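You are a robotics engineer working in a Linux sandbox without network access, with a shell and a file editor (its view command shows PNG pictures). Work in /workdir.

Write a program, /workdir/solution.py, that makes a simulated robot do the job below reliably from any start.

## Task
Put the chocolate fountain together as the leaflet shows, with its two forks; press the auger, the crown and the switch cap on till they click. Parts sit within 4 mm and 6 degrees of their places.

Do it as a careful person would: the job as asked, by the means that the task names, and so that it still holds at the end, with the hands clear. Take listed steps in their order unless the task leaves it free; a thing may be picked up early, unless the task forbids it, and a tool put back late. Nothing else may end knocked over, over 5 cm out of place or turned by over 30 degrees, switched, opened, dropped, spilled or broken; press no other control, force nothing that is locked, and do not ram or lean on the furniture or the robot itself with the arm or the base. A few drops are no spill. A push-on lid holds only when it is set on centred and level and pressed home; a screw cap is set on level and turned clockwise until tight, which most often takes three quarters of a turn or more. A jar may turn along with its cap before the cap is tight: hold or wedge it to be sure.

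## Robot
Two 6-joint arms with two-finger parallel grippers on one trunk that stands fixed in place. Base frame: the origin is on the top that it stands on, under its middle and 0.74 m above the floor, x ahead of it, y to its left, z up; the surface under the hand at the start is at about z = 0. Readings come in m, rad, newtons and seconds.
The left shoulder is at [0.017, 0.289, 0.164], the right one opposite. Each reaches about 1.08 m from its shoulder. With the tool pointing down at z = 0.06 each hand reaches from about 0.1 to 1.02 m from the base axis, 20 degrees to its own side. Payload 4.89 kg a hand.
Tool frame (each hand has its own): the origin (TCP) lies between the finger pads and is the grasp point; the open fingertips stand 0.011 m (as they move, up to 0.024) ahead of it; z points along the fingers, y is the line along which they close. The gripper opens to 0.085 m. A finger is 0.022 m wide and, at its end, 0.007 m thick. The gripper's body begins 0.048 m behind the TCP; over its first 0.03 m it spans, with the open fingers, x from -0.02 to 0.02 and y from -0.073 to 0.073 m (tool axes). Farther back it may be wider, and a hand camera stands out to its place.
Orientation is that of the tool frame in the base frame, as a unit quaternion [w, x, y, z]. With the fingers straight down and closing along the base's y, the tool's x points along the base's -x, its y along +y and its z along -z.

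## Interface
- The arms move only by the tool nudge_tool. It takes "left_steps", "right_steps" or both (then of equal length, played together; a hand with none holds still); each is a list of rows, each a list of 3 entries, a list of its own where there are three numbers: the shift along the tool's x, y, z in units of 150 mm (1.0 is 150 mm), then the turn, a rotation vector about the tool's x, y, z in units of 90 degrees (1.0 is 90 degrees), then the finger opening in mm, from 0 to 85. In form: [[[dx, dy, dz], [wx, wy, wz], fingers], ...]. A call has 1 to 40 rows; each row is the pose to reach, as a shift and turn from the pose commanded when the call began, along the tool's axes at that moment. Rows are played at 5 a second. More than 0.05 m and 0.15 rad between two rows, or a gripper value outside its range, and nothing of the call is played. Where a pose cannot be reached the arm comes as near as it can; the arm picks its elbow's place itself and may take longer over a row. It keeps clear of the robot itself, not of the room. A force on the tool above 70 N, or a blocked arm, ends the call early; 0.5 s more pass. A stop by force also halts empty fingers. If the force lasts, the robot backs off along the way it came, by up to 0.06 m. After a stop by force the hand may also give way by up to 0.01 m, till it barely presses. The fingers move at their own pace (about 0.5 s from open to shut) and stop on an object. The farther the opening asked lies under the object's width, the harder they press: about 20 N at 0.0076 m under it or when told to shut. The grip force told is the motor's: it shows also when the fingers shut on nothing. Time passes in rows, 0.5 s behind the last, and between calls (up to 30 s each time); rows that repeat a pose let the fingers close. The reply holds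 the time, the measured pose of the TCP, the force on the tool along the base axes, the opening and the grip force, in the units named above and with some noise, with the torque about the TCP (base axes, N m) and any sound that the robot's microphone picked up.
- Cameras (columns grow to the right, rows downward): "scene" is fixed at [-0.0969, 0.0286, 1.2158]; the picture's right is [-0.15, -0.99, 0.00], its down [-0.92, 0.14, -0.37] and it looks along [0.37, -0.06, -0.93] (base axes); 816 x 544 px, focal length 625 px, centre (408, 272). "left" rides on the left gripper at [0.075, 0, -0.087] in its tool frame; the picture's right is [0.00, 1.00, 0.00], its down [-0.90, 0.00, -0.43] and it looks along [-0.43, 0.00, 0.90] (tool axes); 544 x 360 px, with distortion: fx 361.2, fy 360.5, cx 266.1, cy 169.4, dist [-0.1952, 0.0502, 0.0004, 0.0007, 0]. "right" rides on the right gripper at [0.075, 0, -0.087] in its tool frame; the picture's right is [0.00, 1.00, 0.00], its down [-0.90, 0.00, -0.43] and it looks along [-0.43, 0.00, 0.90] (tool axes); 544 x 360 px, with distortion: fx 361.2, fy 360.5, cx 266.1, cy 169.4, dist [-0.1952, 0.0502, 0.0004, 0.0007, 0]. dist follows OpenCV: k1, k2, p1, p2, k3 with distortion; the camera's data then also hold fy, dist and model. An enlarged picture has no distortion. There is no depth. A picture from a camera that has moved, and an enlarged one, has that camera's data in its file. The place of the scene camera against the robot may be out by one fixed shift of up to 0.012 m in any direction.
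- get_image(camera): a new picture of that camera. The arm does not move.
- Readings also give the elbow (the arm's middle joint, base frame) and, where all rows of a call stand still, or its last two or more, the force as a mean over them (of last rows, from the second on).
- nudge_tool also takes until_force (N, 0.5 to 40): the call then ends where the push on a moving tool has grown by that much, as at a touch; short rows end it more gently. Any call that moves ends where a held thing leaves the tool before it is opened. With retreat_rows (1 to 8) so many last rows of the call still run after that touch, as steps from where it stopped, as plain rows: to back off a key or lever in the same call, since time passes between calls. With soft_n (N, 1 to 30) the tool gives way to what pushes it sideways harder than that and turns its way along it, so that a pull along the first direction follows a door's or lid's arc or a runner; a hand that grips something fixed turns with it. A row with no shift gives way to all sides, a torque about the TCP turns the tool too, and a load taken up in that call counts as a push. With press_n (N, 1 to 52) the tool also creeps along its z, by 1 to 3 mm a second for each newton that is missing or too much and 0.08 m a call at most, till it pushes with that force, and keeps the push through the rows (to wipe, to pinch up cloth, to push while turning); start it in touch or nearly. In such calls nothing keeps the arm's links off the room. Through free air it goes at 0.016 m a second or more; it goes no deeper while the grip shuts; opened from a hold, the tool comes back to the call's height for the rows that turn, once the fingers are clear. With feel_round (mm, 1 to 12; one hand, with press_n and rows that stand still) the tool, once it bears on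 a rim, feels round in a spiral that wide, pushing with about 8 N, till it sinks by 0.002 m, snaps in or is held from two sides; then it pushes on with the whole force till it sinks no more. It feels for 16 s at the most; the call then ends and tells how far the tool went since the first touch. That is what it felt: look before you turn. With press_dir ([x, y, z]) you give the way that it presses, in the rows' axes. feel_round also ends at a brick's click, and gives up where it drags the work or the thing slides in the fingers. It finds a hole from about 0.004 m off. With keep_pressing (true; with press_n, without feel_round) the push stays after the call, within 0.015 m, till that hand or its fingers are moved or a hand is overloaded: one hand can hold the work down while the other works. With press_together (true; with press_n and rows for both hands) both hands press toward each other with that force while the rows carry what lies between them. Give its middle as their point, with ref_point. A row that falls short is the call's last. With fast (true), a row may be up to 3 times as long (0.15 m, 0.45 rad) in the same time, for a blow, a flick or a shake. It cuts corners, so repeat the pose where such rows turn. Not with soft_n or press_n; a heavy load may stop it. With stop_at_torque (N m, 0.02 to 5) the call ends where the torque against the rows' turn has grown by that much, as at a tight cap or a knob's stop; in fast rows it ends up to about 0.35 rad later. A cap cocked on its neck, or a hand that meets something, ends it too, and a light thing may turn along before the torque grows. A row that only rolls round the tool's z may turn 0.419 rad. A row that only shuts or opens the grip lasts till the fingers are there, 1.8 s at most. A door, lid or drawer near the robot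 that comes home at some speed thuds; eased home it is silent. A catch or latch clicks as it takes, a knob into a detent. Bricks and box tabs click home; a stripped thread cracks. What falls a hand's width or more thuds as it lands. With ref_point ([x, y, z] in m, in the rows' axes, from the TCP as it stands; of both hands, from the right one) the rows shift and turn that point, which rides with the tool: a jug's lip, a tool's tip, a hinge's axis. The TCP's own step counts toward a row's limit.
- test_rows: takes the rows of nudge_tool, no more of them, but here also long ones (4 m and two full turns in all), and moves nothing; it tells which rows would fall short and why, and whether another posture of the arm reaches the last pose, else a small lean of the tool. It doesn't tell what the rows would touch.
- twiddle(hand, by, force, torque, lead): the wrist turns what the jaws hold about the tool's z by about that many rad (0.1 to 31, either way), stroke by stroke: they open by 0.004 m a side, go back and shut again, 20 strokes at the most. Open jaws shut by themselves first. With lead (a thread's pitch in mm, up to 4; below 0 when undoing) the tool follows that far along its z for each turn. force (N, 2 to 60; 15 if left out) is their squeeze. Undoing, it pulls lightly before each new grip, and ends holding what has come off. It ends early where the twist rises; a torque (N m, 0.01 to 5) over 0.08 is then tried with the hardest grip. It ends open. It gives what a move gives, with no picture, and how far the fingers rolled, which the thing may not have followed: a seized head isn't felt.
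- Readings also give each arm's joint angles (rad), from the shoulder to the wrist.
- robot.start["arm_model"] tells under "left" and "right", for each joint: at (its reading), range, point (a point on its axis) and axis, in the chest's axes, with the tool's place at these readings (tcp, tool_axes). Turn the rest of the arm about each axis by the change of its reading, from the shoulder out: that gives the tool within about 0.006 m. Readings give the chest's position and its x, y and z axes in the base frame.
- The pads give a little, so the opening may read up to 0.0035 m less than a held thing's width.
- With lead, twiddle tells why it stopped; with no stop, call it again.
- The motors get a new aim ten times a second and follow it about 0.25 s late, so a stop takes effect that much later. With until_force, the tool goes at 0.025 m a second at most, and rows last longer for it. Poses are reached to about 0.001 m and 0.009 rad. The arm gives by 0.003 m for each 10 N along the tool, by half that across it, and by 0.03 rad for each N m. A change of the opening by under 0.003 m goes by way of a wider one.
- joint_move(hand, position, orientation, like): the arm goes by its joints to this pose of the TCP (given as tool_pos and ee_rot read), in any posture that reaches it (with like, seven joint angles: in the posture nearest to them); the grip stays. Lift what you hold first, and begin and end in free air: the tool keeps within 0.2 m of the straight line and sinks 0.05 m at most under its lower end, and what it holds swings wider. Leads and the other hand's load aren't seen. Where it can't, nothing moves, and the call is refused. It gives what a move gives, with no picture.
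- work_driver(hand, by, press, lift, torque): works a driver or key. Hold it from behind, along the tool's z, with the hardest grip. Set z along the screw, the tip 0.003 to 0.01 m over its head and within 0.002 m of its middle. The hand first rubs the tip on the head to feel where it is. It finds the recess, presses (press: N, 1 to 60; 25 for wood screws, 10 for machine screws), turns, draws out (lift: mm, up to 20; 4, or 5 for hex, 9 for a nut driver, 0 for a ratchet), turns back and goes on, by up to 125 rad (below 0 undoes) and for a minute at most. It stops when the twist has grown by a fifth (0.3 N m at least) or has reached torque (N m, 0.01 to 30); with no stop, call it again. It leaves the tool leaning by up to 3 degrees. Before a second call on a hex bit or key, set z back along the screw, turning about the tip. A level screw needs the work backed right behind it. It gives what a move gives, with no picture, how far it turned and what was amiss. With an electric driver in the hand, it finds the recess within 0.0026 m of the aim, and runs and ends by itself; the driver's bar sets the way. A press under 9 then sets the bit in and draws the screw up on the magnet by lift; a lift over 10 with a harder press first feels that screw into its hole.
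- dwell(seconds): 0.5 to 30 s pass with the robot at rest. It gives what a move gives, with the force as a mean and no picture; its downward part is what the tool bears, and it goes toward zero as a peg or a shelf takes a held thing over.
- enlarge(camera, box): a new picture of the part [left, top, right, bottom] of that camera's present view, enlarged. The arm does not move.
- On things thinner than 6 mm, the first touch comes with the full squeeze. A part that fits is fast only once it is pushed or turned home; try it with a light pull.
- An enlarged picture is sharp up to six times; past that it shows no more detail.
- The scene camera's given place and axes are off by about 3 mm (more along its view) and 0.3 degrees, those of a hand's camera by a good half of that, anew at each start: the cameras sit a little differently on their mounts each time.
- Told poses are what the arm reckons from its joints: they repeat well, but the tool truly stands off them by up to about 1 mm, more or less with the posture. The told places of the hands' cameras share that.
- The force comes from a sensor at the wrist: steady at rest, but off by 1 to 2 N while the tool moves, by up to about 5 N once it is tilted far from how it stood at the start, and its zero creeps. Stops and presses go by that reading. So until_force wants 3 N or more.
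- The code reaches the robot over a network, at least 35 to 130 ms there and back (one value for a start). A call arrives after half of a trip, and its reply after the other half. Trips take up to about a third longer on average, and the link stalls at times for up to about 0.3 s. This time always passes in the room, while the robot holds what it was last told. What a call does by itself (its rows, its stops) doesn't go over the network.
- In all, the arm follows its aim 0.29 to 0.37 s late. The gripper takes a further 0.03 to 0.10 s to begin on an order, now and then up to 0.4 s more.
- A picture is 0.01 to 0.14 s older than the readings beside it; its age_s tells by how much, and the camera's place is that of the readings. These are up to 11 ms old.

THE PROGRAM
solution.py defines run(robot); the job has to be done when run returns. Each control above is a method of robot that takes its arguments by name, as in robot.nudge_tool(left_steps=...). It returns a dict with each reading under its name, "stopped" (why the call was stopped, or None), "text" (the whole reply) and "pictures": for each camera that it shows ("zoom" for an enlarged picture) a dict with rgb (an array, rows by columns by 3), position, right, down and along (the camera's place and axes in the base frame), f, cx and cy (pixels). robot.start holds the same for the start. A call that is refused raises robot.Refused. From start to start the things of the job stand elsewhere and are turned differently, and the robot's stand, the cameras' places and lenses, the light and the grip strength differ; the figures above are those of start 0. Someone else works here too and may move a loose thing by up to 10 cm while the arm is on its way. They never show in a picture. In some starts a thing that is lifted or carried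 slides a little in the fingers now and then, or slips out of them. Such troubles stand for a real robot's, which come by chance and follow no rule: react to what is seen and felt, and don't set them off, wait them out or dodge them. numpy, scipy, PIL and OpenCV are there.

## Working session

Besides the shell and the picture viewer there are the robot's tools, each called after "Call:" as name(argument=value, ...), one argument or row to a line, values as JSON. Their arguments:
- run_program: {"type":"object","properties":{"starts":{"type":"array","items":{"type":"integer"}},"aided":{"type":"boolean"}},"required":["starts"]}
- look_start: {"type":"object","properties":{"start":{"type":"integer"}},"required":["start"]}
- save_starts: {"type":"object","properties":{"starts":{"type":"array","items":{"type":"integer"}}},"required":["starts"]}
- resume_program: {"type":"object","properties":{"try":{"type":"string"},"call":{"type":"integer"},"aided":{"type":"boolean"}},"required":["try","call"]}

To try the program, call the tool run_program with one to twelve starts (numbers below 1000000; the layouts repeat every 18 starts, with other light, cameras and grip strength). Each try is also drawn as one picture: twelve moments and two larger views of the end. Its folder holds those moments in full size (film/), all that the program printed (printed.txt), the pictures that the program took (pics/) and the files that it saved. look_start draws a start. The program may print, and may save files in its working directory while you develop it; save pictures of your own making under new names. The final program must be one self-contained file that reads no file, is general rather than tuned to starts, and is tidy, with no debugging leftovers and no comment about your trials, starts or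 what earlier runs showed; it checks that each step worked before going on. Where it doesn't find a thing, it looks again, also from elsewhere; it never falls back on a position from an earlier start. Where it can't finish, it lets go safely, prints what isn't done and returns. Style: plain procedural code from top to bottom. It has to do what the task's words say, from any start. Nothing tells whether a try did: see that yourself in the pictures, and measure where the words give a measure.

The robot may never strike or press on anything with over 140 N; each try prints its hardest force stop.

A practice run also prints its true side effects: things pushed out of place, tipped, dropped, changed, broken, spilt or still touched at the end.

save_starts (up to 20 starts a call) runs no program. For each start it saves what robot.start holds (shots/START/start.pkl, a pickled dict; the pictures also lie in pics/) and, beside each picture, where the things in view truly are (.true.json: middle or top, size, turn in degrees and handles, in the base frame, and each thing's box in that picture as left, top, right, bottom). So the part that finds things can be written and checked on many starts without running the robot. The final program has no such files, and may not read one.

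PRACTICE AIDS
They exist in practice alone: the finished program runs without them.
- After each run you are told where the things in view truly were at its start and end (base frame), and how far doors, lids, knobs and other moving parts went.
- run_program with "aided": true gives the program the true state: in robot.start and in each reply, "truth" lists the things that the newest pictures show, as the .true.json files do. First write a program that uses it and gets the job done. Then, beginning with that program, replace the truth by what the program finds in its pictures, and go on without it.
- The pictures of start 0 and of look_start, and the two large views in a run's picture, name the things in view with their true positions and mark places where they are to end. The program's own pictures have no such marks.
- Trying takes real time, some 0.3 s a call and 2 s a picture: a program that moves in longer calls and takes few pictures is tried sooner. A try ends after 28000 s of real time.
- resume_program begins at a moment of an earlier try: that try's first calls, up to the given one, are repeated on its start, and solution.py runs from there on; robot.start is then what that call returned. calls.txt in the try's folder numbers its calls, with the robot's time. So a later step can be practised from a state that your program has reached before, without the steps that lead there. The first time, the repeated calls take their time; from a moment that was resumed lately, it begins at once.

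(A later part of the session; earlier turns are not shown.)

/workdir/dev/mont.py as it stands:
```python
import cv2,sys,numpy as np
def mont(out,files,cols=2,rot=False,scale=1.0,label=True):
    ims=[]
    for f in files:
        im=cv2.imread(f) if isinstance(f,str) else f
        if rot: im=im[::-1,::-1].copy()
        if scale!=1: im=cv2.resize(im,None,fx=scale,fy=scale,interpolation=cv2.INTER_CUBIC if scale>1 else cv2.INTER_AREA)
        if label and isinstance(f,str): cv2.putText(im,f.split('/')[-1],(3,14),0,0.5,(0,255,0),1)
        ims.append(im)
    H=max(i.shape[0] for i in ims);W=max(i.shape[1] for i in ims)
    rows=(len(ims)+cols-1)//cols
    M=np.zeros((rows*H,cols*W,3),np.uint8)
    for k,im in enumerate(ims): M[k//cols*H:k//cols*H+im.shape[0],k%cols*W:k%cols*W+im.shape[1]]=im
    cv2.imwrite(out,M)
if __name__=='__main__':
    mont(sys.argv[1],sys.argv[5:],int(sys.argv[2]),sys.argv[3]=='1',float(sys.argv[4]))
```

```bash
cd /workdir && cat src/40_vision.py src/50_find.py
```

```text
# ---------------------------------------------------------------------------
# Pictures
# ---------------------------------------------------------------------------

MOUNT = {hand: np.zeros(6) for hand in SIDE}    # each camera's shift and turn off its told place
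MOUNT_SLACK = np.array([1.5 * MM, 1.5 * MM, 2.5 * MM, 0.003, 0.003, 0.003])
WOOD = {}                                       # hand: the table's colour in its camera
BLANK = -1.0                                    # marks pixels that show a thing already known


def camera(view):
    error = MOUNT[view["hand"]]
    return view["position"] + error[:3] @ view["axes"] + BIAS[view["hand"]], turn(error[3:]).T @ view["axes"]


def project(view, points):
    """Columns, rows and depths."""
    eye, axes = camera(view)
    local = (points - eye.astype(points.dtype)) @ axes.T.astype(points.dtype)
    depth = np.maximum(local[..., 2], 0.01)
    x, y = np.clip(local[..., 0] / depth, -3, 3), np.clip(local[..., 1] / depth, -3, 3)
    if "dist" in view:
        k1, k2, p1, p2, k3 = map(float, view["dist"])
        square = x * x + y * y
        gain = 1 + square * (k1 + square * (k2 + square * k3)) + 2 * (p1 * y + p2 * x)
        x, y = x * gain + p2 * square, y * gain + p1 * square
    return view["f"] * x + view["cx"], view.get("fy", view["f"]) * y + view["cy"], depth


def sample(image, columns, rows, blend=cv2.INTER_LINEAR):
    count = columns.size
    maps = np.zeros((2, -(-max(count, 1) // 1024) * 1024), np.float32)
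    maps[:, :count] = columns.ravel(), rows.ravel()
    values = cv2.remap(image, *maps.reshape(2, -1, 1024), blend)
    return values.reshape(-1, *image.shape[2:])[:count].reshape(*columns.shape, *image.shape[2:])


def view_from(hand, picture):
    """A picture, with the depth at which the robot itself blocks each pixel."""
    view = dict(picture, hand=hand, axes=np.array([picture[key] for key in ("right", "down", "along")]), cache={})
    view["log"] = np.log(cv2.GaussianBlur(picture["rgb"].astype(np.float32), (0, 0), 0.7) + 10)
    pole = [(-0.232 * rise, 0, 0.11 + rise, 0.024) for rise in np.arange(0, 0.7, 0.025)]
    balls = [pole, [(x, 0, 0.103, 0.036) for x in np.linspace(-0.09, 0.045, 6)], [(0, 0, 0.03, 0.058)]]
    for side in SIDE:
        balls += [placed(hand_balls(round(NOW[side + "_opening"], 3))[:-2], tool_now(side))[0] + [0, 0, 0, 0.8 * MM],
                  arm_balls(side, joints_now(side))[0] + [0, 0, 0, 0.008]]
    balls = np.concatenate(balls)
    columns, rows, depths = project(view, balls[:, :3])
    view["blocked"] = np.full(view["log"].shape[:2], 9.0, np.float32)
    for k in np.argsort(-depths):
        if depths[k] > balls[k, 3] + 0.02:
            cv2.circle(view["blocked"], (int(columns[k]), int(rows[k])), int(view["f"] * balls[k, 3] / depths[k]) + 1,
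                       float(depths[k] - balls[k, 3]), -1)
    view["blocked"][[0, 1, -2, -1]] = view["blocked"][:, [0, 1, -2, -1]] = 0
    return view


def unexplained(views, things):
    """The pictures with these things blanked out."""
    blanked = []
    for view in views:
        blocked, (eye, axes) = cv2.erode(view["blocked"], np.ones((7, 7))), camera(view)
        for name, pose in things.items():
            for points in cover_points(name):
                points = pose[0] + points @ pose[1].T
                local = (points - eye) @ axes.T
                ahead = np.hypot(local[:, 0], local[:, 1]) < 1.6 * local[:, 2]
                if ahead.sum() > 2:
                    hull = cv2.convexHull(np.int32(np.stack(project(view, points[ahead])[:2], -1)))
                    cv2.fillConvexPoly(blocked, hull, BLANK)
                    cv2.polylines(blocked, [hull], True, BLANK, 1 + int(0.005 * view["f"] / np.median(local[ahead, 2])))
        blanked.append(dict(view, blocked=blocked))
    return blanked


@lru_cache(None)
def cover_points(name):
    """Sets of points whose outlines cover a thing in a picture."""
    if name == "base":
        return [grid(np.linspace(-0.07, 0.07, 8), np.linspace(-0.13, 0.13, 12), 0.013)] + [
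            part_balls(piece)[:, :3] + offset for piece, offset in PIECES[name]]
    if name == "leaflet":
        return [np.concatenate([grid(np.zeros(1), np.linspace(-1, 1, 15) * LEAFLET_HALF) + share * LEAFLET_SIDE
                                for share in np.linspace(0, 1, 12)])]
    if name.endswith("wall"):
        along = EYE[1] if name == "back wall" else EYE[0]
        return [np.array([(start + run) * along + rise * UP for run in (0, 0.05, 0.1) for rise in np.arange(0, 0.6, 0.04)])
                for start in np.arange(-1, 1, 0.1)]
    return [part_balls(name)[:, :3]] if name in PIECES else []


def in_sight(view, columns, rows, depths):
    return depths < sample(view["blocked"], columns, rows, cv2.INTER_NEAREST)


def shades(pixels):
    """Redness, greenness and brightness."""
    red, green, blue = np.moveaxis(pixels, -1, 0)
    return np.stack([red - blue, green - (red + blue) / 2, green], -1)


def learn_wood(hand, views):
    pixels = shades(np.concatenate([view["log"][view["blocked"] > 1][::7] for view in views if view["hand"] == hand]))
    wood = (pixels[:, 0] > np.percentile(pixels[:, 0], 40)) & (abs(pixels[:, 1] - np.median(pixels[:, 1])) < 0.1)
    WOOD[hand] = np.median(pixels[wood], 0)


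def colour_map(view, colour):
    """How much each pixel looks like this colour, from 0 to 1."""
    if colour not in view["cache"]:
        redness, greenness, brightness = np.moveaxis(shades(view["log"]) - WOOD[view["hand"]], -1, 0)
        plain = (0.15 - abs(greenness)) / 0.1
        contrast = cv2.blur(abs(brightness - cv2.blur(brightness, (9, 9))), (5, 5))
        evidence = {"wood": [(redness + 0.22) / 0.1],
                    "pale": [(-0.16 - redness) / 0.14, plain],
                    "shiny": [np.maximum((-0.16 - redness) / 0.14, (contrast - 0.1) / 0.08), plain],
                    "cream": [(-0.12 - redness) / 0.1, (brightness + 0.1) / 0.3, plain],
                    "white": [(-0.24 - redness) / 0.14, (brightness + 0.2) / 0.3, plain],
                    "black": [(-0.22 - redness) / 0.14, (0.2 - brightness) / 0.4, plain],
                    "red": [(-0.14 - greenness) / 0.1],
                    "green": [(greenness - 0.1) / 0.1, (0.2 - redness) / 0.2],
                    "yellow": [(greenness - 0.12) / 0.1, (redness - 0.25) / 0.2]}[colour]
        view["cache"][colour] = np.clip(0.5 + np.min(evidence, 0), 0, 1).astype(np.float32)
    return view["cache"][colour]


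def edge_map(view, blur):
    """The edges' directions as doubled angles, of length 1 at a strong edge; the blur is in pixels."""
    if blur not in view["cache"]:
        smooth = cv2.GaussianBlur(view["log"], (0, 0), 0.5 * blur)
        dx, dy = (cv2.Sobel(smooth, cv2.CV_32F, k, 1 - k) / 8 for k in (1, 0))
        xx, yy, xy = ((a * b).sum(-1) for a, b in ((dx, dx), (dy, dy), (dx, dy)))
        field = np.dstack([xx - yy, 2 * xy]) / (xx + yy + (0.1 / (1 + blur)) ** 2)[..., None]
        view["cache"][blur] = cv2.GaussianBlur(field, (0, 0), 0.5 * blur)
    return view["cache"][blur]


# ---------------------------------------------------------------------------
# Outlines, and fitting them to pictures
# ---------------------------------------------------------------------------

COLOURS = {"cap": "black", "basin": "pale", "auger": "white", "tower": "shiny", "large tier": "cream",
           "middle tier": "cream", "small tier": "cream", "crown": "shiny", "green fork": "green",
           "yellow fork": "yellow", "motor": "red", "switch": "pale", "base": "red", "leaflet": "white",
           "board": "wood", "back wall": "pale", "side wall": "pale"}

# Things with straight edges: lines of corners along these, and points on their face.
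LEAFLET_SIDE = np.array([LEAFLET_DEPTH, 0, LEAFLET_HEIGHT])
STRAIGHT = {
    "leaflet": ([[0.6 * LEAFLET_SIDE + [0, LEAFLET_HALF, 0], [0, LEAFLET_HALF, 0.002], [0, -LEAFLET_HALF, 0.002],
                  0.6 * LEAFLET_SIDE - [0, LEAFLET_HALF, 0]]],
                [[0.004, y, 0.008] for y in np.linspace(-0.2, 0.2, 12)]),
    "board": ([[[x, y, BOARD_TOP] for x, y in BOARD_HALF * [[1, 1], [1, -1], [-1, -1], [-1, 1], [1, 1]]]],
              [[0, 0.3, BOARD_TOP], [0, -0.3, BOARD_TOP]]),
    "back wall": ([[[0, -0.55, 0], [0, 0.55, 0]]], [[0, y, 0.025] for y in np.linspace(-0.55, 0.55, 12)]),
    "side wall": ([[[-0.25, 0, 0], [0.3, 0, 0]]], [[x, 0, 0.025] for x in np.linspace(-0.25, 0.3, 12)]),
}


def hidden_by(corners, points, eye):
    """Whether a round body stands between points and the eye, all in its own frame."""
    ray = unit(eye - points)
    climb = np.where(abs(ray[:, 2:]) < 1e-5, 1e-5, ray[:, 2:])
    (r, z), (dr, dz) = corners[:, :2].T, (np.roll(corners, -1, 0) - corners)[:, :2].T
    slope = (ray[:, :2] / climb)[:, None]
    start, along = points[:, None, :2] + slope * (z - points[:, 2:])[..., None], slope * dz[:, None]
    a, b, c = (along ** 2).sum(-1) - dr ** 2, (start * along).sum(-1) - r * dr, (start ** 2).sum(-1) - r ** 2
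    with np.errstate(invalid="ignore", divide="ignore"):
        shares = (-b + np.sqrt(b * b - a * c) * [[[1]], [[-1]]]) / a
        return ((shares >= 0) & (shares <= 1) & ((z + shares * dz - points[:, 2:]) / climb > 0.5 * MM)).any((0, 2))


def round_outline(piece, eye):
    """The rims and flanks of a round piece as seen from an eye in its frame: points, tangents and weights."""
    corners = PROFILES[piece]
    bearing, distance = np.arctan2(eye[1], eye[0]), max(np.hypot(*eye[:2]), 1e-6)
    found = []
    sides = (np.roll(corners, -1, 0) - corners)[:, :2]
    for (r, z, weight), (dr, dz), (dr_before, dz_before) in zip(corners, sides, np.roll(sides, 1, 0)):
        if weight:
            angles = bearing + np.linspace(0, 2 * np.pi, 30 + int(r / MM), endpoint=False)
            x, y = np.cos(angles), np.sin(angles)
            out, up = x * eye[0] + y * eye[1] - r, eye[2] - z
            shows = (weight > 0) | ((out * dz - up * dr) * (out * dz_before - up * dr_before) < 0)
            found.append(np.c_[r * x, r * y, z + 0 * x, -y, x, 0 * x, abs(weight) * np.sqrt(r) * 12 / len(x) * shows][shows])
        if abs(dz) > 2 * MM and r > 0 and abs(r + (eye[2] - z) * dr / dz) < distance:
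            length = np.hypot(dr, dz)
            count = 1 + int(length / 0.003)
            shares = (np.arange(count) + 0.5)[:, None] / count
            for angle in bearing + np.array([1, -1]) * np.arccos((r + (eye[2] - z) * dr / dz) / distance):
                spoke = np.array([np.cos(angle), np.sin(angle), 0])
                flank = dr * spoke + dz * UP
                found.append(np.c_[r * spoke + z * UP + shares * flank, np.tile(flank / length, (count, 1)),
                                   np.full(count, 10 * length / count)])
    found = np.concatenate(found)
    found[:, 6] *= np.linalg.norm(np.cross(found[:, 3:6], unit(eye - found[:, :3])), axis=1)
    return found[~hidden_by(corners, found[:, :3], eye)]


def straight_outline(name):
    found = []
    for corners in np.array(STRAIGHT[name][0], float):
        for start, end in zip(corners, corners[1:]):
            points = np.linspace(start, end, int(np.linalg.norm(end - start) / 0.012))[1:-1]
            found.append(np.c_[points, np.tile(unit(end - start), (len(points), 1)), np.ones(len(points))])
    return np.concatenate(found)


def outline(name, pose, eye):
    local_eye = (eye - pose[0]) @ pose[1]
    found = np.concatenate([straight_outline(name)] if name in STRAIGHT else
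                           [round_outline(piece, local_eye - offset) + np.r_[offset, 0, 0, 0, 0]
                            for piece, offset in PIECES[name]])
    return pose[0] + found[:, :3] @ pose[1].T, found[:, 3:6] @ pose[1].T, found[:, 6]


def unobstructed(points, eye, things):
    """Whether the lines of sight pass the things."""
    clear = np.ones(len(points), bool)
    for name, pose in things.items():
        local, local_eye = (points - pose[0]) @ pose[1], (eye - pose[0]) @ pose[1]
        for planes in BODIES.get(name, ()):
            here, there = (ends @ planes[:, :3].T - planes[:, 3] + 2.5 * MM for ends in (local, local_eye))
            shares = here / np.where(here == there, 1e-9, here - there)
            clear &= np.where(here > there, shares, 0).max(1) >= np.where(here > there, 1, np.minimum(shares, 1)).min(1)
        for piece, offset in PIECES.get(name, ()):
            centre = offset + height(piece) / 2 * UP - local
            near = np.linalg.norm(np.cross(centre, unit(local_eye - local)), axis=1) < np.hypot(radius(piece), height(piece) / 2)
            if near.any():
                clear[near] &= ~hidden_by(PROFILES[piece], local[near] - offset, local_eye - offset)
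    return clear


def evenly(rows, weights, count):
    marks = np.cumsum(weights)
    return rows[np.searchsorted(marks, (np.arange(count) + 0.5) / count * marks[-1])]


@lru_cache(None)
def templates(piece):
    """Edge points, their tangents and surface points, for eyes 0, 4, ... 180 degrees off the axis toward x."""
    corners = PROFILES[piece]
    skin = []
    for start, end in zip(corners[:, :2], np.roll(corners[:, :2], -1, 0)):
        count = 1 + int(np.linalg.norm(end - start) * (start[0] + end[0]) / 2 / radius(piece) * 1500)
        r, z = (start + RANDOM.uniform(0.15, 0.85, (count, 1)) * (end - start)).T
        angles = RANDOM.uniform(0, 2 * np.pi, count)
        dr, dz = unit(end - start)
        skin.append(np.c_[r * np.cos(angles), r * np.sin(angles), z, dz * np.cos(angles), dz * np.sin(angles),
                          np.full(count, -dr)])
    skin = np.concatenate(skin)
    edges, faces = [], []
    for angle in np.radians(np.arange(0, 181, 4)):
        toward = np.array([np.sin(angle), 0, np.cos(angle)])
        eye = 0.35 * toward + height(piece) / 2 * UP
        found = round_outline(piece, eye)
        edges.append(evenly(found[:, :6], found[:, 6], 72))
        faces.append(evenly(skin[:, :3], abs(skin[:, 3:] @ toward) * ~hidden_by(corners, skin[:, :3], eye), 24))
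    return np.float32(edges), np.float32(faces)


def posed_templates(name, poses, eye, every):
    """Edge points, tangents and surface points in the room, for a batch of poses."""
    places, axes = poses
    if name in STRAIGHT:
        edges, faces = straight_outline(name)[None, ::every], np.array(STRAIGHT[name][1])[None]
    else:
        z, toward = axes[..., 2], unit(eye - middle(name, poses))
        y = unit(np.cross(z, toward) + 1e-7)
        axes = np.stack([np.cross(y, z), y, z], -1)
        index = np.round(degrees_between(z, toward) / 4).astype(int)
        edges, faces = (table[:, ::every][index] for table in templates(PIECES[name][0][0]))
    places, axes = np.float32(places[:, None]), np.float32(axes.transpose(0, 2, 1))
    return places + np.float32(edges[..., :3]) @ axes, np.float32(edges[..., 3:6]) @ axes, places + np.float32(faces) @ axes


def rate(name, poses, views, grain, every=1):
    """How well each pose agrees with the pictures' edges and colours, at a coarseness in metres."""
< truncated lines 279-341 >
...  if keep.sum() < 12:
        return None
    points, tangents, weights = points[keep], tangents[keep], weights[keep] / weights.sum()
    normals = unit(np.cross(tangents, points - eye))
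    pixel = np.median(project(view, points)[2]) / view["f"]
    step = max(0.6 * pixel, 0.08 * MM)
    offsets = np.arange(-int(reach / step) - 6, int(reach / step) + 7) * step
    grid = (points[:, None, None] + offsets[:, None, None] * normals[:, None, None]
            + np.linspace(-1, 1, 5)[:, None] * min(3 * pixel, 1.2 * MM) * tangents[:, None, None])
    values = sample(view["log"], *project(view, grid)[:2]).mean(2)
    slopes = np.linalg.norm(values[:, 3:] - values[:, :-3], axis=-1)
    before, here, after = slopes[:, :-2], slopes[:, 1:-1], slopes[:, 2:]
    peaks = (here > before) & (here >= after)
    where = offsets[2:-3] + step * (0.5 + (after - before) / np.maximum(4 * here - 2 * before - 2 * after, 1e-9))
    return points, normals, weights, np.where(peaks, where, 1.0), peaks * here ** 2 / (here ** 2 + 0.07 ** 2), pixel


def mount_gains(view, points, normals):
    """How far points seem to move along the normals for each unit of the camera mount's slack."""
    eye, axes = camera(view)
    return np.c_[normals @ axes.T, np.cross(points - eye, normals) @ axes.T] * -MOUNT_SLACK


def fit(name, pose, views, freedom, pivot=None, calibrate=None):
    """Least squares on the nearest edges; gives the pose and the share of the outline that lies on edges.

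    Each picture may be a little off by itself.  With `calibrate` (a hand), that camera's mount is fitted as well."""
    pivot = pivot_of(name, pose) if pivot is None else pivot
    things = {**WORLD, **{held: compose(tool_now(hand), grip) for hand, (held, grip) in HELD.items()}}
    things = {other: things[other] for other in things
              if other not in (name, "table", "back wall", "side wall") and name not in dict(PIECES.get(other, ()))}
    sights = [pivot - camera(view)[0] for view in views]
    wobbles = [frame_along(unit(sight)) * [0.3 * MM * (len(views) > 1), 0.3 * MM * (len(views) > 1),
                                           0.1 * MM / radius(name) * np.linalg.norm(sight) * (not calibrate)]
               for sight in sights]
    solution, fitted, quality = np.zeros(12 + 3 * len(views)), pose, 0.0
    if calibrate:
        solution[6:12] = MOUNT[calibrate] / MOUNT_SLACK
    for reach in (2 * MM, 1 * MM, 0.6 * MM):
        found = []
        for k, (view, wobble) in enumerate(zip(views, wobbles)):
            own = slice(12 + 3 * k, 15 + 3 * k)
            edges = edges_across(name, (fitted[0] + wobble @ solution[own], fitted[1]), view, reach, things)
            if edges:
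                points, normals, *rest = edges
                gains = np.zeros((len(points), len(solution)))
                gains[:, :6] = np.c_[normals, np.cross(points - pivot, normals)] @ freedom
                gains[:, 6:12] = mount_gains(view, points, normals) * bool(calibrate)
                gains[:, own] = normals @ wobble
                found.append((gains, gains @ solution, *rest))
        if not found:
            return pose, 0.0
        for width in reach * np.array([0.6, 0.5, 0.4, 0.3, 0.3]):
            matrix, pull, matched = np.eye(len(solution)), np.zeros(len(solution)), np.zeros(2)
            for gains, before, weights, where, strengths, pixel in found:
                wanted = where + before[:, None]
                votes = strengths * np.exp(-0.5 * ((wanted - (gains @ solution)[:, None]) / np.hypot(width, pixel / 2)) ** 2)
                trust = 40 * weights / (votes.sum(1) + 0.15) / ((0.25 * MM) ** 2 + pixel ** 2 / 4)
                matrix += gains.T @ (gains * (trust * votes.sum(1))[:, None])
                pull += gains.T @ (trust * (votes * wanted).sum(1))
                matched += weights @ votes.max(1), weights.sum()
            solution, quality = np.linalg.solve(matrix, pull), matched[0] / (matched[1] + 0.05)
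        fitted = nudged(pose, freedom @ solution[:6], pivot)
        if calibrate:
            MOUNT[calibrate] = solution[6:12] * MOUNT_SLACK
    return fitted, quality


# ---------------------------------------------------------------------------
# Finding things
# ---------------------------------------------------------------------------

# The parts in the order of search, with the rating from which an upright one is believed.
SURE = {"basin": 0.5, "large tier": 0.55, "middle tier": 0.55, "small tier": 0.55, "green fork": 0.3,
        "yellow fork": 0.3, "auger": 0.36, "tower": 0.36, "crown": 0.52, "cap": 0.45}
LEADS = {}      # name: rated poses where it may be


def axes_at(lean, count):
    bearings = np.arange(count) * 2 * np.pi / count
    lean = np.radians(lean)
    return np.c_[np.sin(lean) * np.cos(bearings), np.sin(lean) * np.sin(bearings), np.full(count, np.cos(lean))]


@lru_cache(None)
def steady_leans(name):
    """The leans at which a part rests on level ground, in degrees."""
    corners = PROFILES[PIECES[name][0][0]][:, :2] / MM
    hull = cv2.convexHull(np.float32(np.r_[corners, corners * [-1, 1]]))[:, 0]
    sides = np.roll(hull, -1, 0) - hull
    side = max((side for side in sides if side[1] > 5), key=np.linalg.norm)
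    return 0, round(np.degrees(np.arctan2(side[1], side[0]))), 180


def resting_ways(name):
    """The ways in which a part may stand or lie, as (lean in degrees, bearings to try), the upright ones first."""
    lying = steady_leans(name)[1]
    if height(name) > 0.1:
        return [(0, 1)], [(lying, 32)] + [(180, 1)] * (name == "tower")
    if radius(name) > 0.03:
        return [(0, 1), (13, 6)], [(30, 10), (lying, 10), (160, 6), (180, 1)]
    return [(0, 1)], [(30, 8), (55, 10), (lying, 14), (118, 12), (150, 8), (180, 1)]


def past_edge(points):
    """How far points are outside the board's edge; negative over the board."""
    return (abs((points - WORLD["board"][0]) @ WORLD["board"][1])[..., :2] - BOARD_HALF).max(-1)


def likelihood(name, pose):
    """A weight on a pose's rating: things mostly stand upright, and lean oddly only at the board's edge."""
    odd = np.abs(lean_of(pose) - np.array(steady_leans(name))).min() > 8
    at_edge = abs(past_edge(middle(name, pose))) < half_size(name) + 0.01
    return 1.0 if lean_of(pose) < 8 else 0.93 if not odd else 0.85 if at_edge else 0.75


def resting_height(name, lean):
    """How high a part's middle is over what it rests on."""
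    r, z = PROFILES[PIECES[name][0][0]][:, :2].T
    return np.max(r * np.sin(np.radians(lean)) - (z - height(name) / 2) * np.cos(np.radians(lean)))


def resting_poses(name, spots, axis):
    """Poses of a part with this axis that rests on the table or the board, its middle over the spots."""
    level = BOARD_TOP * (past_edge(spots) < 0) + resting_height(name, degrees_between(axis, UP))
    return (spots * [1, 1, 0] + level[:, None] * UP - axis * height(name) / 2,
            np.broadcast_to(frame_along(axis), (len(spots), 3, 3)))


def rested(name, pose):
    """The pose at the steady lean that it nearly has, and on the table or the board if it nearly touches."""
    axis, centre = pose[1][:, 2], middle(name, pose)
    for lean in steady_leans(name):
        levels = resting_height(name, lean) + np.array([0, BOARD_TOP])
        level = levels[np.argmin(abs(centre[2] - levels))]
        if abs(degrees_between(axis, UP) - lean) < (3 if height(name) > 0.1 else 6) and abs(centre[2] - level) < 0.006:
            if "fork" not in name:
                axis = unit(axis * [1, 1, 0]) * np.sin(np.radians(lean)) + np.cos(np.radians(lean)) * UP
            return centre * [1, 1, 0] + level * UP - axis * height(name) / 2, frame_along(axis)
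    sunk = gap_to({ground: WORLD[ground] for ground in ("table", "board")}, placed(part_balls(name), pose))[0]
    return pose[0] - np.clip(sunk + MM, -0.004, 0) * UP, pose[1]


def coloured(name, points, views, size):
    """Whether the pictures show the part's colour within some size of these points."""
    votes, looks = np.zeros((2, len(points)))
    for view in views:
        columns, rows, depths = project(view, points)
        seen = in_sight(view, columns, rows, depths)
        if seen.any():
            span = 1 + 2 * int(min(size * view["f"] / np.median(depths[seen]), 60))
            spread = cv2.dilate(cv2.blur(colour_map(view, COLOURS[name]), (3, 3)), np.ones((span, span), np.uint8))
            votes, looks = votes + seen * sample(spread, columns, rows), looks + seen
    return votes > 0.55 * looks + 0.01


def wood_round(name, points, views):
    """Whether the pictures show bare wood all round a part with its middle at these points, from 0 to 1."""
    ring = np.float32(points[:, None] + axes_at(90, 12) * (half_size(name) + 0.022))
    votes, looks = np.full((2, len(points)), 0.5)
    for view in views:
        columns, rows, depths = project(view, ring)
        seen = in_sight(view, columns, rows, depths)
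        votes, looks = votes + (seen * sample(colour_map(view, "wood"), columns, rows)).sum(1), looks + seen.sum(1)
    return np.minimum(votes / looks / 0.85, 1) ** 2


def best_apart(name, poses, ratings, count, per_place):
    """The best few poses that differ from one another, with no more than some at any one place."""
    chosen, centres = [], pivot_of(name, poses)
    for k in np.argsort(-ratings):
        apart = np.linalg.norm(centres[chosen] - centres[k], axis=1)
        turned = np.abs(poses[1][chosen] - poses[1][k]).max((1, 2))
        if np.all((apart > 0.012) | (turned > 0.5)) and np.sum(apart < 0.04) < per_place:
            chosen.append(k)
        if len(chosen) == count:
            break
    return [picked(poses, k) for k in chosen]


def candidates(name, spots, ways, views):
    """Rated poses of a part whose middle is over one of the spots, the best first."""
    others = world_without(name, "table", "board", holder_of(name))
    tries, weights = [], []
    for lean, count in ways:
        centres = middle(name, resting_poses(name, spots, axes_at(lean, 1)[0]))
        centres = centres[coloured(name, centres, views, 0.5 * radius(name))]
        for other, pose in others.items():
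            centres = centres[distance_to(other, pose, centres) > 0.004]
        on_wood = wood_round(name, centres, views)
        centres, on_wood = centres[on_wood > 0.5], on_wood[on_wood > 0.5]
        for axis in axes_at(lean, count):
            tries.append(resting_poses(name, centres, axis))
            weights.append(on_wood)
    poses, weights = joined(*tries), np.concatenate(weights)
    if len(weights) > 5000:
        better = np.argsort(-weights * rate(name, poses, views, 3 * MM, every=3))[:5000]
        poses, weights = picked(poses, better), weights[better]
    found = []
    for pose in best_apart(name, poses, weights * rate(name, poses, views, 3 * MM), 3 + 2 * len(ways), 1 + len(ways)):
        level = abs(pose[1][2, 2]) > 0.999
        freedom = slack([3 * MM, 3 * MM, 1.5 * MM]) if level else slack(3 * MM, 3 if height(name) > 0.1 else 8, 4)
        pose, rating = climb(name, pose, views, freedom, [3 * MM, 1.5 * MM, 1 * MM])
        if gap_to(others, placed(part_balls(name), pose))[0] > -0.006:
            found.append((rating * likelihood(name, pose) * wood_round(name, middle(name, pose)[None], views)[0], pose))
    return sorted(found, key=lambda entry: -entry[0])


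def find_flat(name, spots, yaws, views):
    """Finds a thing that can only be shifted and turned on the level."""
    poses = np.repeat(spots, len(yaws), 0), np.tile(yawed(yaws), (len(spots), 1, 1))
    tries = best_apart(name, poses, rate(name, poses, views, 6 * MM, every=2), 4, 4)
    return max((climb(name, pose, views, slack([5 * MM, 5 * MM, 0], spin=1.5), [3 * MM, 1.5 * MM]) for pose in tries),
               key=lambda entry: entry[1])


def find_board(views):
    """The board is the oblong of redder wood under the base."""
    spots = near_spots(WORLD["base"][0], 0.05, 0.002)
    axes = WORLD["base"][1]
    edges = straight_outline("board")
    points, outward = edges[:, :3] @ axes.T, np.cross(UP, edges[:, 3:6]) @ axes.T
    steps, looks = np.zeros((2, len(spots)))
    for view in views:
        hue = np.where(colour_map(view, "wood") > 0.5, view["log"] @ np.float32([-0.7, 1, -0.3]), np.nan)
        for span in (0.003, 0.007):
            inner, outer = (project(view, np.float32(spots[:, None] + points + side * span * outward)) for side in (-1, 1))
            step = sample(hue, *outer[:2]) - sample(hue, *inner[:2])
            seen = in_sight(view, *inner) & in_sight(view, *outer) & np.isfinite(step)
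            steps, looks = steps + np.where(seen, np.clip(step, -0.05, 0.05), 0).sum(1), looks + seen.sum(1)
    return spots[np.argmax(steps / (looks + 1))], axes


def find_room(views):
    """Finds the base, the leaflet, the two walls and the board."""
    spots = grid(np.arange(0.1, 0.6, 0.006), np.arange(-0.35, 0.35, 0.006), BOARD_TOP)
    spots = spots[coloured("motor", spots + 0.058 * UP, views, 0.02)]
    if not len(spots):
        return False
    hub = find_flat("motor", spots, np.zeros(1), views)[0][0]
    WORLD["base"], rating = find_flat("base", hub[None], np.arange(0, 360, 2.0), views)
    spots = grid(np.arange(0.1, 0.35, 0.008), np.arange(-0.25, 0.25, 0.016)) + hub * [1, 1, 0]
    WORLD["leaflet"] = find_flat("leaflet", spots, np.arange(-8, 9, 2.0), views)[0]
    views = unexplained(views, {name: WORLD[name] for name in ("base", "leaflet")})
    for name, spots in (("back wall", grid(WORLD["leaflet"][0][0] + np.arange(0.16, 0.35, 0.004), hub[1:2])),
                        ("side wall", grid(hub[:1], np.arange(0.48, 0.85, 0.004)))):
        WORLD[name] = find_flat(name, spots, np.arange(-4, 5, 2.0), views)[0]
    WORLD["board"] = find_board(views)
    return rating > 0.2


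def search(name, views, ways, spots=None):
    """Rated poses of a part in what the known things leave of the pictures."""
    spots = grid(np.arange(-0.1, 0.8, 0.005), np.arange(-0.7, 0.72, 0.005)) if spots is None else spots
    return candidates(name, spots, ways, unexplained(views, world_without(name, holder_of(name))))


def note(name, pose):
    """Records where a part rests; a fork that stands does so in its holder."""
    WORLD[name] = rested(name, pose)
    if "fork" in name and lean_of(pose) < 8 and distance_to("base", WORLD["base"], pose[0]) > 0.012:
        WORLD[holder_of(name)] = middle(name, pose) * [1, 1, 0] + BOARD_TOP * UP, EYE


def find_parts(names, views):
    """Finds the parts that stand upright, then those that don't."""
    for name in names:
        WORLD.pop(name, None)
    for name in names:
        LEADS[name] = search(name, views, resting_ways(name)[0])
        if LEADS[name] and LEADS[name][0][0] > SURE[name]:
            note(name, LEADS[name][0][1])
    for name in names:
        if name not in WORLD:
            LEADS[name] = search(name, views, sum(resting_ways(name), []))
            if LEADS[name]:
                note(name, LEADS[name][0][1])
```

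```bash
cd /workdir && cat dev/hook.py dev/off.py dev/mk.sh dev/show.py; sed -n '/^ *15[0-9] /,/^ *19[0-9] /p' runs/013_start23/log.txt | cut -c1-330 | grep -v test_rows | head -50
```

```text
# ===== development tracing (not part of the final program) =====
import time as _time, pickle as _pickle, re as _re, traceback as _tb
np.set_printoptions(precision=1, suppress=True, linewidth=220)
_N = [0]; _D = [0]; _CALLS = [0]
_F = open('log.txt', 'w')
def _log(*a): print('%4d %4.0f' % (_CALLS[0], NOW.get('time_s', 0)) + ' ' * _D[0], *a, flush=True, file=_F)
def _p(pose): return '%s t%.1f' % ((np.array(pose[0]) * 1000).round(1), degrees_between(pose[1][:, 2], UP))
def _slim(v): return {k: v[k] for k in v if k not in ('cache', 'log', 'blocked')} | {'blocked': v['blocked'].astype(np.float16)}
def _state():
    return dict(WORLD=dict(WORLD), HELD=dict(HELD), NOW={k: v for k, v in NOW.items() if k != 'pictures'}, ASKED=dict(ASKED), BIAS={k: v.copy() for k, v in BIAS.items()},
                MOUNT={k: v.copy() for k, v in MOUNT.items()}, WOOD=dict(WOOD), ARM_FOOT=dict(ARM_FOOT), LENS=dict(LENS))
_state0 = _state
def _state(): return dict(_state0(), LEADS=dict(LEADS), MOUNTED=list(MOUNTED), SHUNNED=list(SHUNNED))
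_VIEWS = []
def _dump(tag, **data):
    _N[0] += 1
    with open('d%03d_%s.pkl' % (_N[0], tag.replace(' ', '_')), 'wb') as f: _pickle.dump(dict(state=data.pop('state', None) or _state(), **data), f)
    return _N[0]
def _wrap(fname, show, dump=False):
    inner = globals()[fname]
    def outer(*a, **k):
        n0 = len(_VIEWS); t = _time.process_time(); before = _state() if dump else None
        _D[0] += 1
        try: r = inner(*a, **k)
        finally: _D[0] -= 1
        try:
            text = show(r, *a, **k)
            if text is not None:
                tag = ''
                if dump:
                    names = [x for x in a if isinstance(x, str)]
                    tag = '#%d' % _dump(fname + '_' + '_'.join(names), before=before, views=[_slim(v) for v in (_VIEWS[n0:] or [x for x in a if isinstance(x, dict) and 'rgb' in x])], args=names)
                dt = _time.process_time() - t
                _log(fname, tag, text, '(%.0fs)' % dt if dt > 3 else '')
        except Exception: _tb.print_exc()
        return r
    globals()[fname] = outer
_view_from = view_from
def view_from(hand, picture):
    v = _view_from(hand, picture); _VIEWS.append(_slim(v)); return v
_Q = []
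_fit = fit
def fit(name, pose, *a, **k):
    r = _fit(name, pose, *a, **k); _Q.append('%s q%.2f d%s' % (name, r[1], ((r[0][0] - pose[0]) * 1000).round(1))); return r
def _qs(n):
    return ' | '.join(_Q[-n:])
def _grip(hand):
    p, A = HELD[hand][1]; return 'grip %s ty%.1f tx%.1f' % ((p * 1000).round(1), np.degrees(np.arctan2(A[0, 2], -A[2, 2])), np.degrees(np.arcsin(A[1, 2])))
_R = []
_refine = refine
def refine(*a):
    r = _refine(*a); _R.append('r%.2f q%.2f t%.0f' % (r[1], r[2], degrees_between(r[0][1][:, 2], UP))); return r
def _rs():
    s = ', '.join(_R); _R.clear(); return s
_wrap('survey', lambda r, *a, **k: '', True)
_wrap('find_parts', lambda r, names, *a: '; '.join('%s %s t%.0f %.2f' % (n, (middle(n, WORLD[n]) * 1000).round().astype(int).tolist(), lean_of(WORLD[n]), LEADS[n][0][0]) for n in names if n in WORLD))
_wrap('calibrate', lambda r, robot, hand: '%s mount %s bias %s base %s %s' % (hand, MOUNT[hand] * 1000, BIAS[hand] * 1000, _p(WORLD['base']), _qs(1)), True)
_wrap('examine', lambda r, robot, hands, name: '%s %s %s mid %s: %s' % (hands[0], name, r, _p((middle(name, WORLD[name]), WORLD[name][1])), _rs()), True)
_wrap('look_round', lambda r, robot, hands, name: '%s %s' % (name, ['%.2f %s' % (a, _p((middle(name, p), p[1]))) for a, p in LEADS[name][:4]]), True)
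_wrap('find_base_again', lambda r, robot: '%s %s' % (_p(WORLD['base']), _qs(1)), True)
def _tilt(plan): A = plan['tool'][1]; return np.degrees(np.arctan2(A[2, 0], -A[2, 2]))
_wrap('next_plan', lambda r, name: '%s: %s' % (name, r and '%s %s %.1f tilt %.0f goal %s' % (r['name'], r['hand'], r['merit'], _tilt(r), r['goal'] and _p(r['goal']))), True)
_wrap('take', lambda r, robot, plan: '%s %s open %.1f/%.1f F%.0f %s' % (plan['name'], r, NOW[plan['hand'] + '_opening'] * 1000, plan['width'] * 1000, NOW[plan['hand'] + '_grasp_force'], _qs(3)), True)
_wrap('check_grip', lambda r, hand, view, standing=False: '%s %s %s' % (r, _grip(hand), _qs(2 if standing else 3)), True)
_wrap('carry', lambda r, *a: None if r else 'FAILED', True)
_wrap('travel', lambda r, robot, hand, *a, **k: None if r else 'FAILED %s %s' % (hand, NOW['stopped']))
_wrap('seat_seen', lambda r, name, view: 'seat %s off %s %s' % (_p(r), ((r[0] - seat_of(name)[0]) * 1000).round(1), _qs(2)), True)
_wrap('bear_down', lambda r, robot, hand, goal, force: '%dN left %.1f at %s F %s %s %s' % (force, r * 1000, ((tool_now(hand)[0] - goal[0]) * 1000).round(1)[:2], np.array(NOW[hand + '_force']), 'stop' if NOW['stopped'] else 'NOSTOP', HEARD))
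_wrap('felt', lambda r, robot, hand: None)
_wrap('poke_round', lambda r, robot, hand, goal, left, free: 'from %.1f to %.1f by %s free %s' % (left * 1000, r[1] * 1000, r[0] and ((r[0][0] - goal[0]) * 1000).round(1), free))
_wrap('insert', lambda r, robot, hand, seat: '%s off %s' % (r, ((held_pose(hand)[0] - seat[0]) * 1000).round(1) if hand in HELD else None))
_wrap('set_down', lambda r, robot, hand, goal: '%s %s' % (r, _p(goal)))
_wrap('empty_hand', lambda r, robot, hand: 'EMPTY %s' % hand)
_wrap('press_home', lambda r, robot, name: 'PRESS %s %s' % (name, r))
_wrap('seen_seated', lambda r, robot, hand, name: '%s %s %s' % (name, r, _qs(1)), True)
_wrap('put_on', lambda r, robot, name: '===== %s %s' % (name, r))
_KEYS = _re.compile(r'^(time_s|left|right|chest)')
class _Robot:
    def __init__(self, robot): self._r = robot; self.start = robot.start; self.Refused = robot.Refused
    def __getattr__(self, name):
        def call(**k):
            try: r = getattr(self._r, name)(**k)
            except self._r.Refused as e:
                _log('REFUSED', name, e); raise
            _CALLS[0] += 1
            if name == 'test_rows' and 'fall short' in r['text']: _log('test_rows', r['text'][:200].replace('\n', ' '))
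            if name in ('nudge_tool', 'dwell'):
                extra = ' / '.join(l for l in r['text'].split('\n') if l.strip() and not _KEYS.match(l))
                opts = {a: b for a, b in k.items() if 'steps' not in a and a != 'press_dir'}
                if (extra or r['stopped']) and not (k.get('until_force') in (4, 10, 20) and 'changed by as much' in extra and 'thud' not in extra):
                    h = 'left' if 'left_steps' in k else 'right'
                    _log('>', opts, (np.array(r[h + '_tool_pos']) * 1000).round(1), 'F', np.array(r[h + '_force']), 'o%.1f' % (r[h + '_opening'] * 1000), extra[:330])
            return r
        return call
_run = run
def run(robot):
    try: _run(_Robot(robot))
    except Exception:
        _log(_tb.format_exc()); raise
    _log('cpu %.0f s' % _time.process_time())
import glob,json,pickle,time,sys,os
for f in sorted(glob.glob('/workdir/src/*.py')): exec(compile(open(f).read(),f,'exec'))
sys.path.insert(0,'/workdir/dev')
from mont import mont
np.set_printoptions(precision=4,suppress=True,linewidth=170)
ARM_FOOT.update(left=np.array([0.06,0.42,0.164]),right=np.array([0.06,-0.42,0.164]))
ASKED.update(left=0.085,right=0.085)
def reset():
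    WORLD.clear(); HELD.clear(); WORLD.update(table=(NOWHERE,EYE),mast=(NOWHERE,EYE))
    for h in SIDE: MOUNT[h]=np.zeros(6); BIAS[h]=np.zeros(3)
def set_arm(h,q):
    p,A=tool_poses(h,q); NOW[h+'_tool_pos']=p[0]; NOW[h+'_ee_rot']=np.roll(Rotation.from_matrix(A[0]).as_quat(),1); NOW[h+'_joint angles']=np.insert(q,2,0); NOW[h+'_opening']=0.085
def file_view(f,hand=None):
    hand=hand or ('left' if 'left' in f else 'right')
    c={k:(np.array(v) if isinstance(v,list) else v) for k,v in json.load(open(f[:-4]+'.json')).items()}
    c['rgb']=cv2.imread(f)[...,::-1].copy()
    A=np.array([c['right'],c['down'],c['along']]).T@CAMERA_AXES
    set_arm(hand,solve_joints(hand,(c['position']-A@CAMERA_AT,A))[0]); set_arm(OTHER[hand],np.array([0,-.55,1.75,1.2,1.57,0]))
    return view_from(hand,c)
def draw(view,things,mask=False):
    im=(255*(view['rgb'][...,::-1]/255.)**0.75).astype(np.uint8).copy()
    if mask: im[view['blocked']<1,0]=160
    for n,p in things:
        if n not in PIECES and n not in STRAIGHT or n=='mast': continue
        P=outline(n,p,camera(view)[0])[0]; u,v,d=project(view,P); k=in_sight(view,u,v,d)
        for a,b in zip(u[k],v[k]): cv2.circle(im,(int(a*16),int(b*16)),9,(0,255,0),-1,cv2.LINE_AA,4)
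    return im
NAMES={'fountain basin':'basin','fountain tower':'tower','fountain crown':'crown','switch cap':'cap','fountain base':'base','walnut board':'board','fountain leaflet':'leaflet'}
def truth(s):
    T={}
    for c in ['scene','left','right']:
        for t in json.load(open(f'/workdir/shots/{s%18}/pics/000_{c}.true.json'))['things']:
            T[NAMES.get(t['name'],t['name'])+(str(t['centre']) if 'fork' in t['name'] else '')]=t
    fk=sorted([k for k in T if 'fork' in k],key=lambda k:T[k]['centre'][0])
    if len(fk)==2: T['green fork'],T['yellow fork']=T.pop(fk[0]),T.pop(fk[1])
    return T
def load(path,which='state'):
    if not os.path.exists(path): path=glob.glob(path+'*')[0]
    d=pickle.load(open(path,'rb'))
    for k,v in d[which].items():
        globals()[k].clear(); (globals()[k].extend if isinstance(v,list) else globals()[k].update)(v)
    for v in d['views']:
        v['blocked']=v['blocked'].astype(np.float32); v['cache']={}; v['log']=np.log(cv2.GaussianBlur(v['rgb'].astype(np.float32),(0,0),0.7)+10)
    return d
def dump(run,n,which='state'): return load(glob.glob(f'/workdir/runs/{run}/d{n:03d}_*')[0],which)
def all_things(): return {**WORLD,**{n:compose(tool_now(h),g) for h,(n,g) in HELD.items()}}
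def draw(view,things,mask=False,scale=1):
    im=(255*(view['rgb'][...,::-1]/255.)**0.7).astype(np.uint8).copy()
    if mask: im[view['blocked']<1,0]=160
    if scale!=1: im=cv2.resize(im,None,fx=scale,fy=scale,interpolation=cv2.INTER_CUBIC)
    things=dict(things)
    for n,p in things.items():
        if n not in PIECES and n not in STRAIGHT or n=='mast': continue
        eye=camera(view)[0]; P=outline(n,p,eye)[0]; u,v,d=project(view,P); k=in_sight(view,u,v,d)
        if k.any() and 'dist' not in view: k[k]=unobstructed(P[k],eye,{a:b for a,b in things.items() if a!=n and a in PIECES})
        for a,b in zip(u[k],v[k]): cv2.circle(im,(int(((a+.5)*scale-.5)*16),int(((b+.5)*scale-.5)*16)),12,(0,255,0),-1,cv2.LINE_AA,4)
    return im
_W={}
def dump(run,n,which='state'):
    d=load(glob.glob(f'/workdir/runs/{run}/d{n:03d}_*')[0],which)
    if not WOOD or len(WOOD['left'])!=3:
        if run not in _W:
            v=load(glob.glob(f'/workdir/runs/{run}/d001_*')[0])['views']
            for h in SIDE: learn_wood(h,v)
            _W[run]=dict(WOOD); d=load(glob.glob(f'/workdir/runs/{run}/d{n:03d}_*')[0],which)
        WOOD.update(_W[run])
    return d
#!/bin/bash
cd /workdir; cat src/*.py dev/hook.py "$@" > solution.py; python3 -m py_compile solution.py && rm -rf __pycache__
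exec(open('/workdir/dev/off.py').read())
# show.py cols scale run:n[:k] ...
ims=[]
for a in sys.argv[3:]:
    run,n,*k=a.split(':'); d=dump(run,int(n))
    V=d['views'] if not k else [d['views'][int(j)] for j in k[0].split(',')]
    for v in V:
        im=draw(v,all_things(),scale=float(sys.argv[2])); cv2.putText(im,a,(3,14),0,0.5,(0,255,255),1); ims.append(im)
mont('tmp/a.png',ims,int(sys.argv[1]))
 161  274   travel  FAILED right None 
 164  274   travel  FAILED right None 
 167  274   travel  FAILED right None 
 170  274   travel  FAILED right None 
 176  283   travel  FAILED right None 
 181  294  examine #25 right tower True mid [ -2.1 175.7  20.1] t95.0: r0.25 q0.28 t87, r0.38 q0.45 t95, r0.23 q0.24 t95, r0.15 q0.13 t91, r0.11 q0.15 t93, r0.12 q0.19 t95, r0.38 q0.43 t96, r0.38 q0.43 t96, r0.38 q0.43 t96, r0.16 q0.20 t89, r0.11 q0.13 t92, r0.12 q0.19 t95 (4s)
 181  294  next_plan #26 tower: tower left 0.6 tilt -30 goal None 
 181  294   travel  FAILED left None 
 181  294   travel  FAILED left None 
 181  294  take #27 tower False open 85.3/29.0 F0 tower q0.20 d[-0.1 -0.   0.6] | tower q0.13 d[ 0.  -1.3 -0.1] | tower q0.19 d[-0.3 -0.5 -1.7] 
 184  302   travel  FAILED left None 
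 184  302   travel  FAILED left None 
 184  302   travel  FAILED left None 
 184  302   travel  FAILED left None 
 184  302   travel  FAILED left None 
 184  302   travel  FAILED left None 
 184  302   travel  FAILED left None 
```

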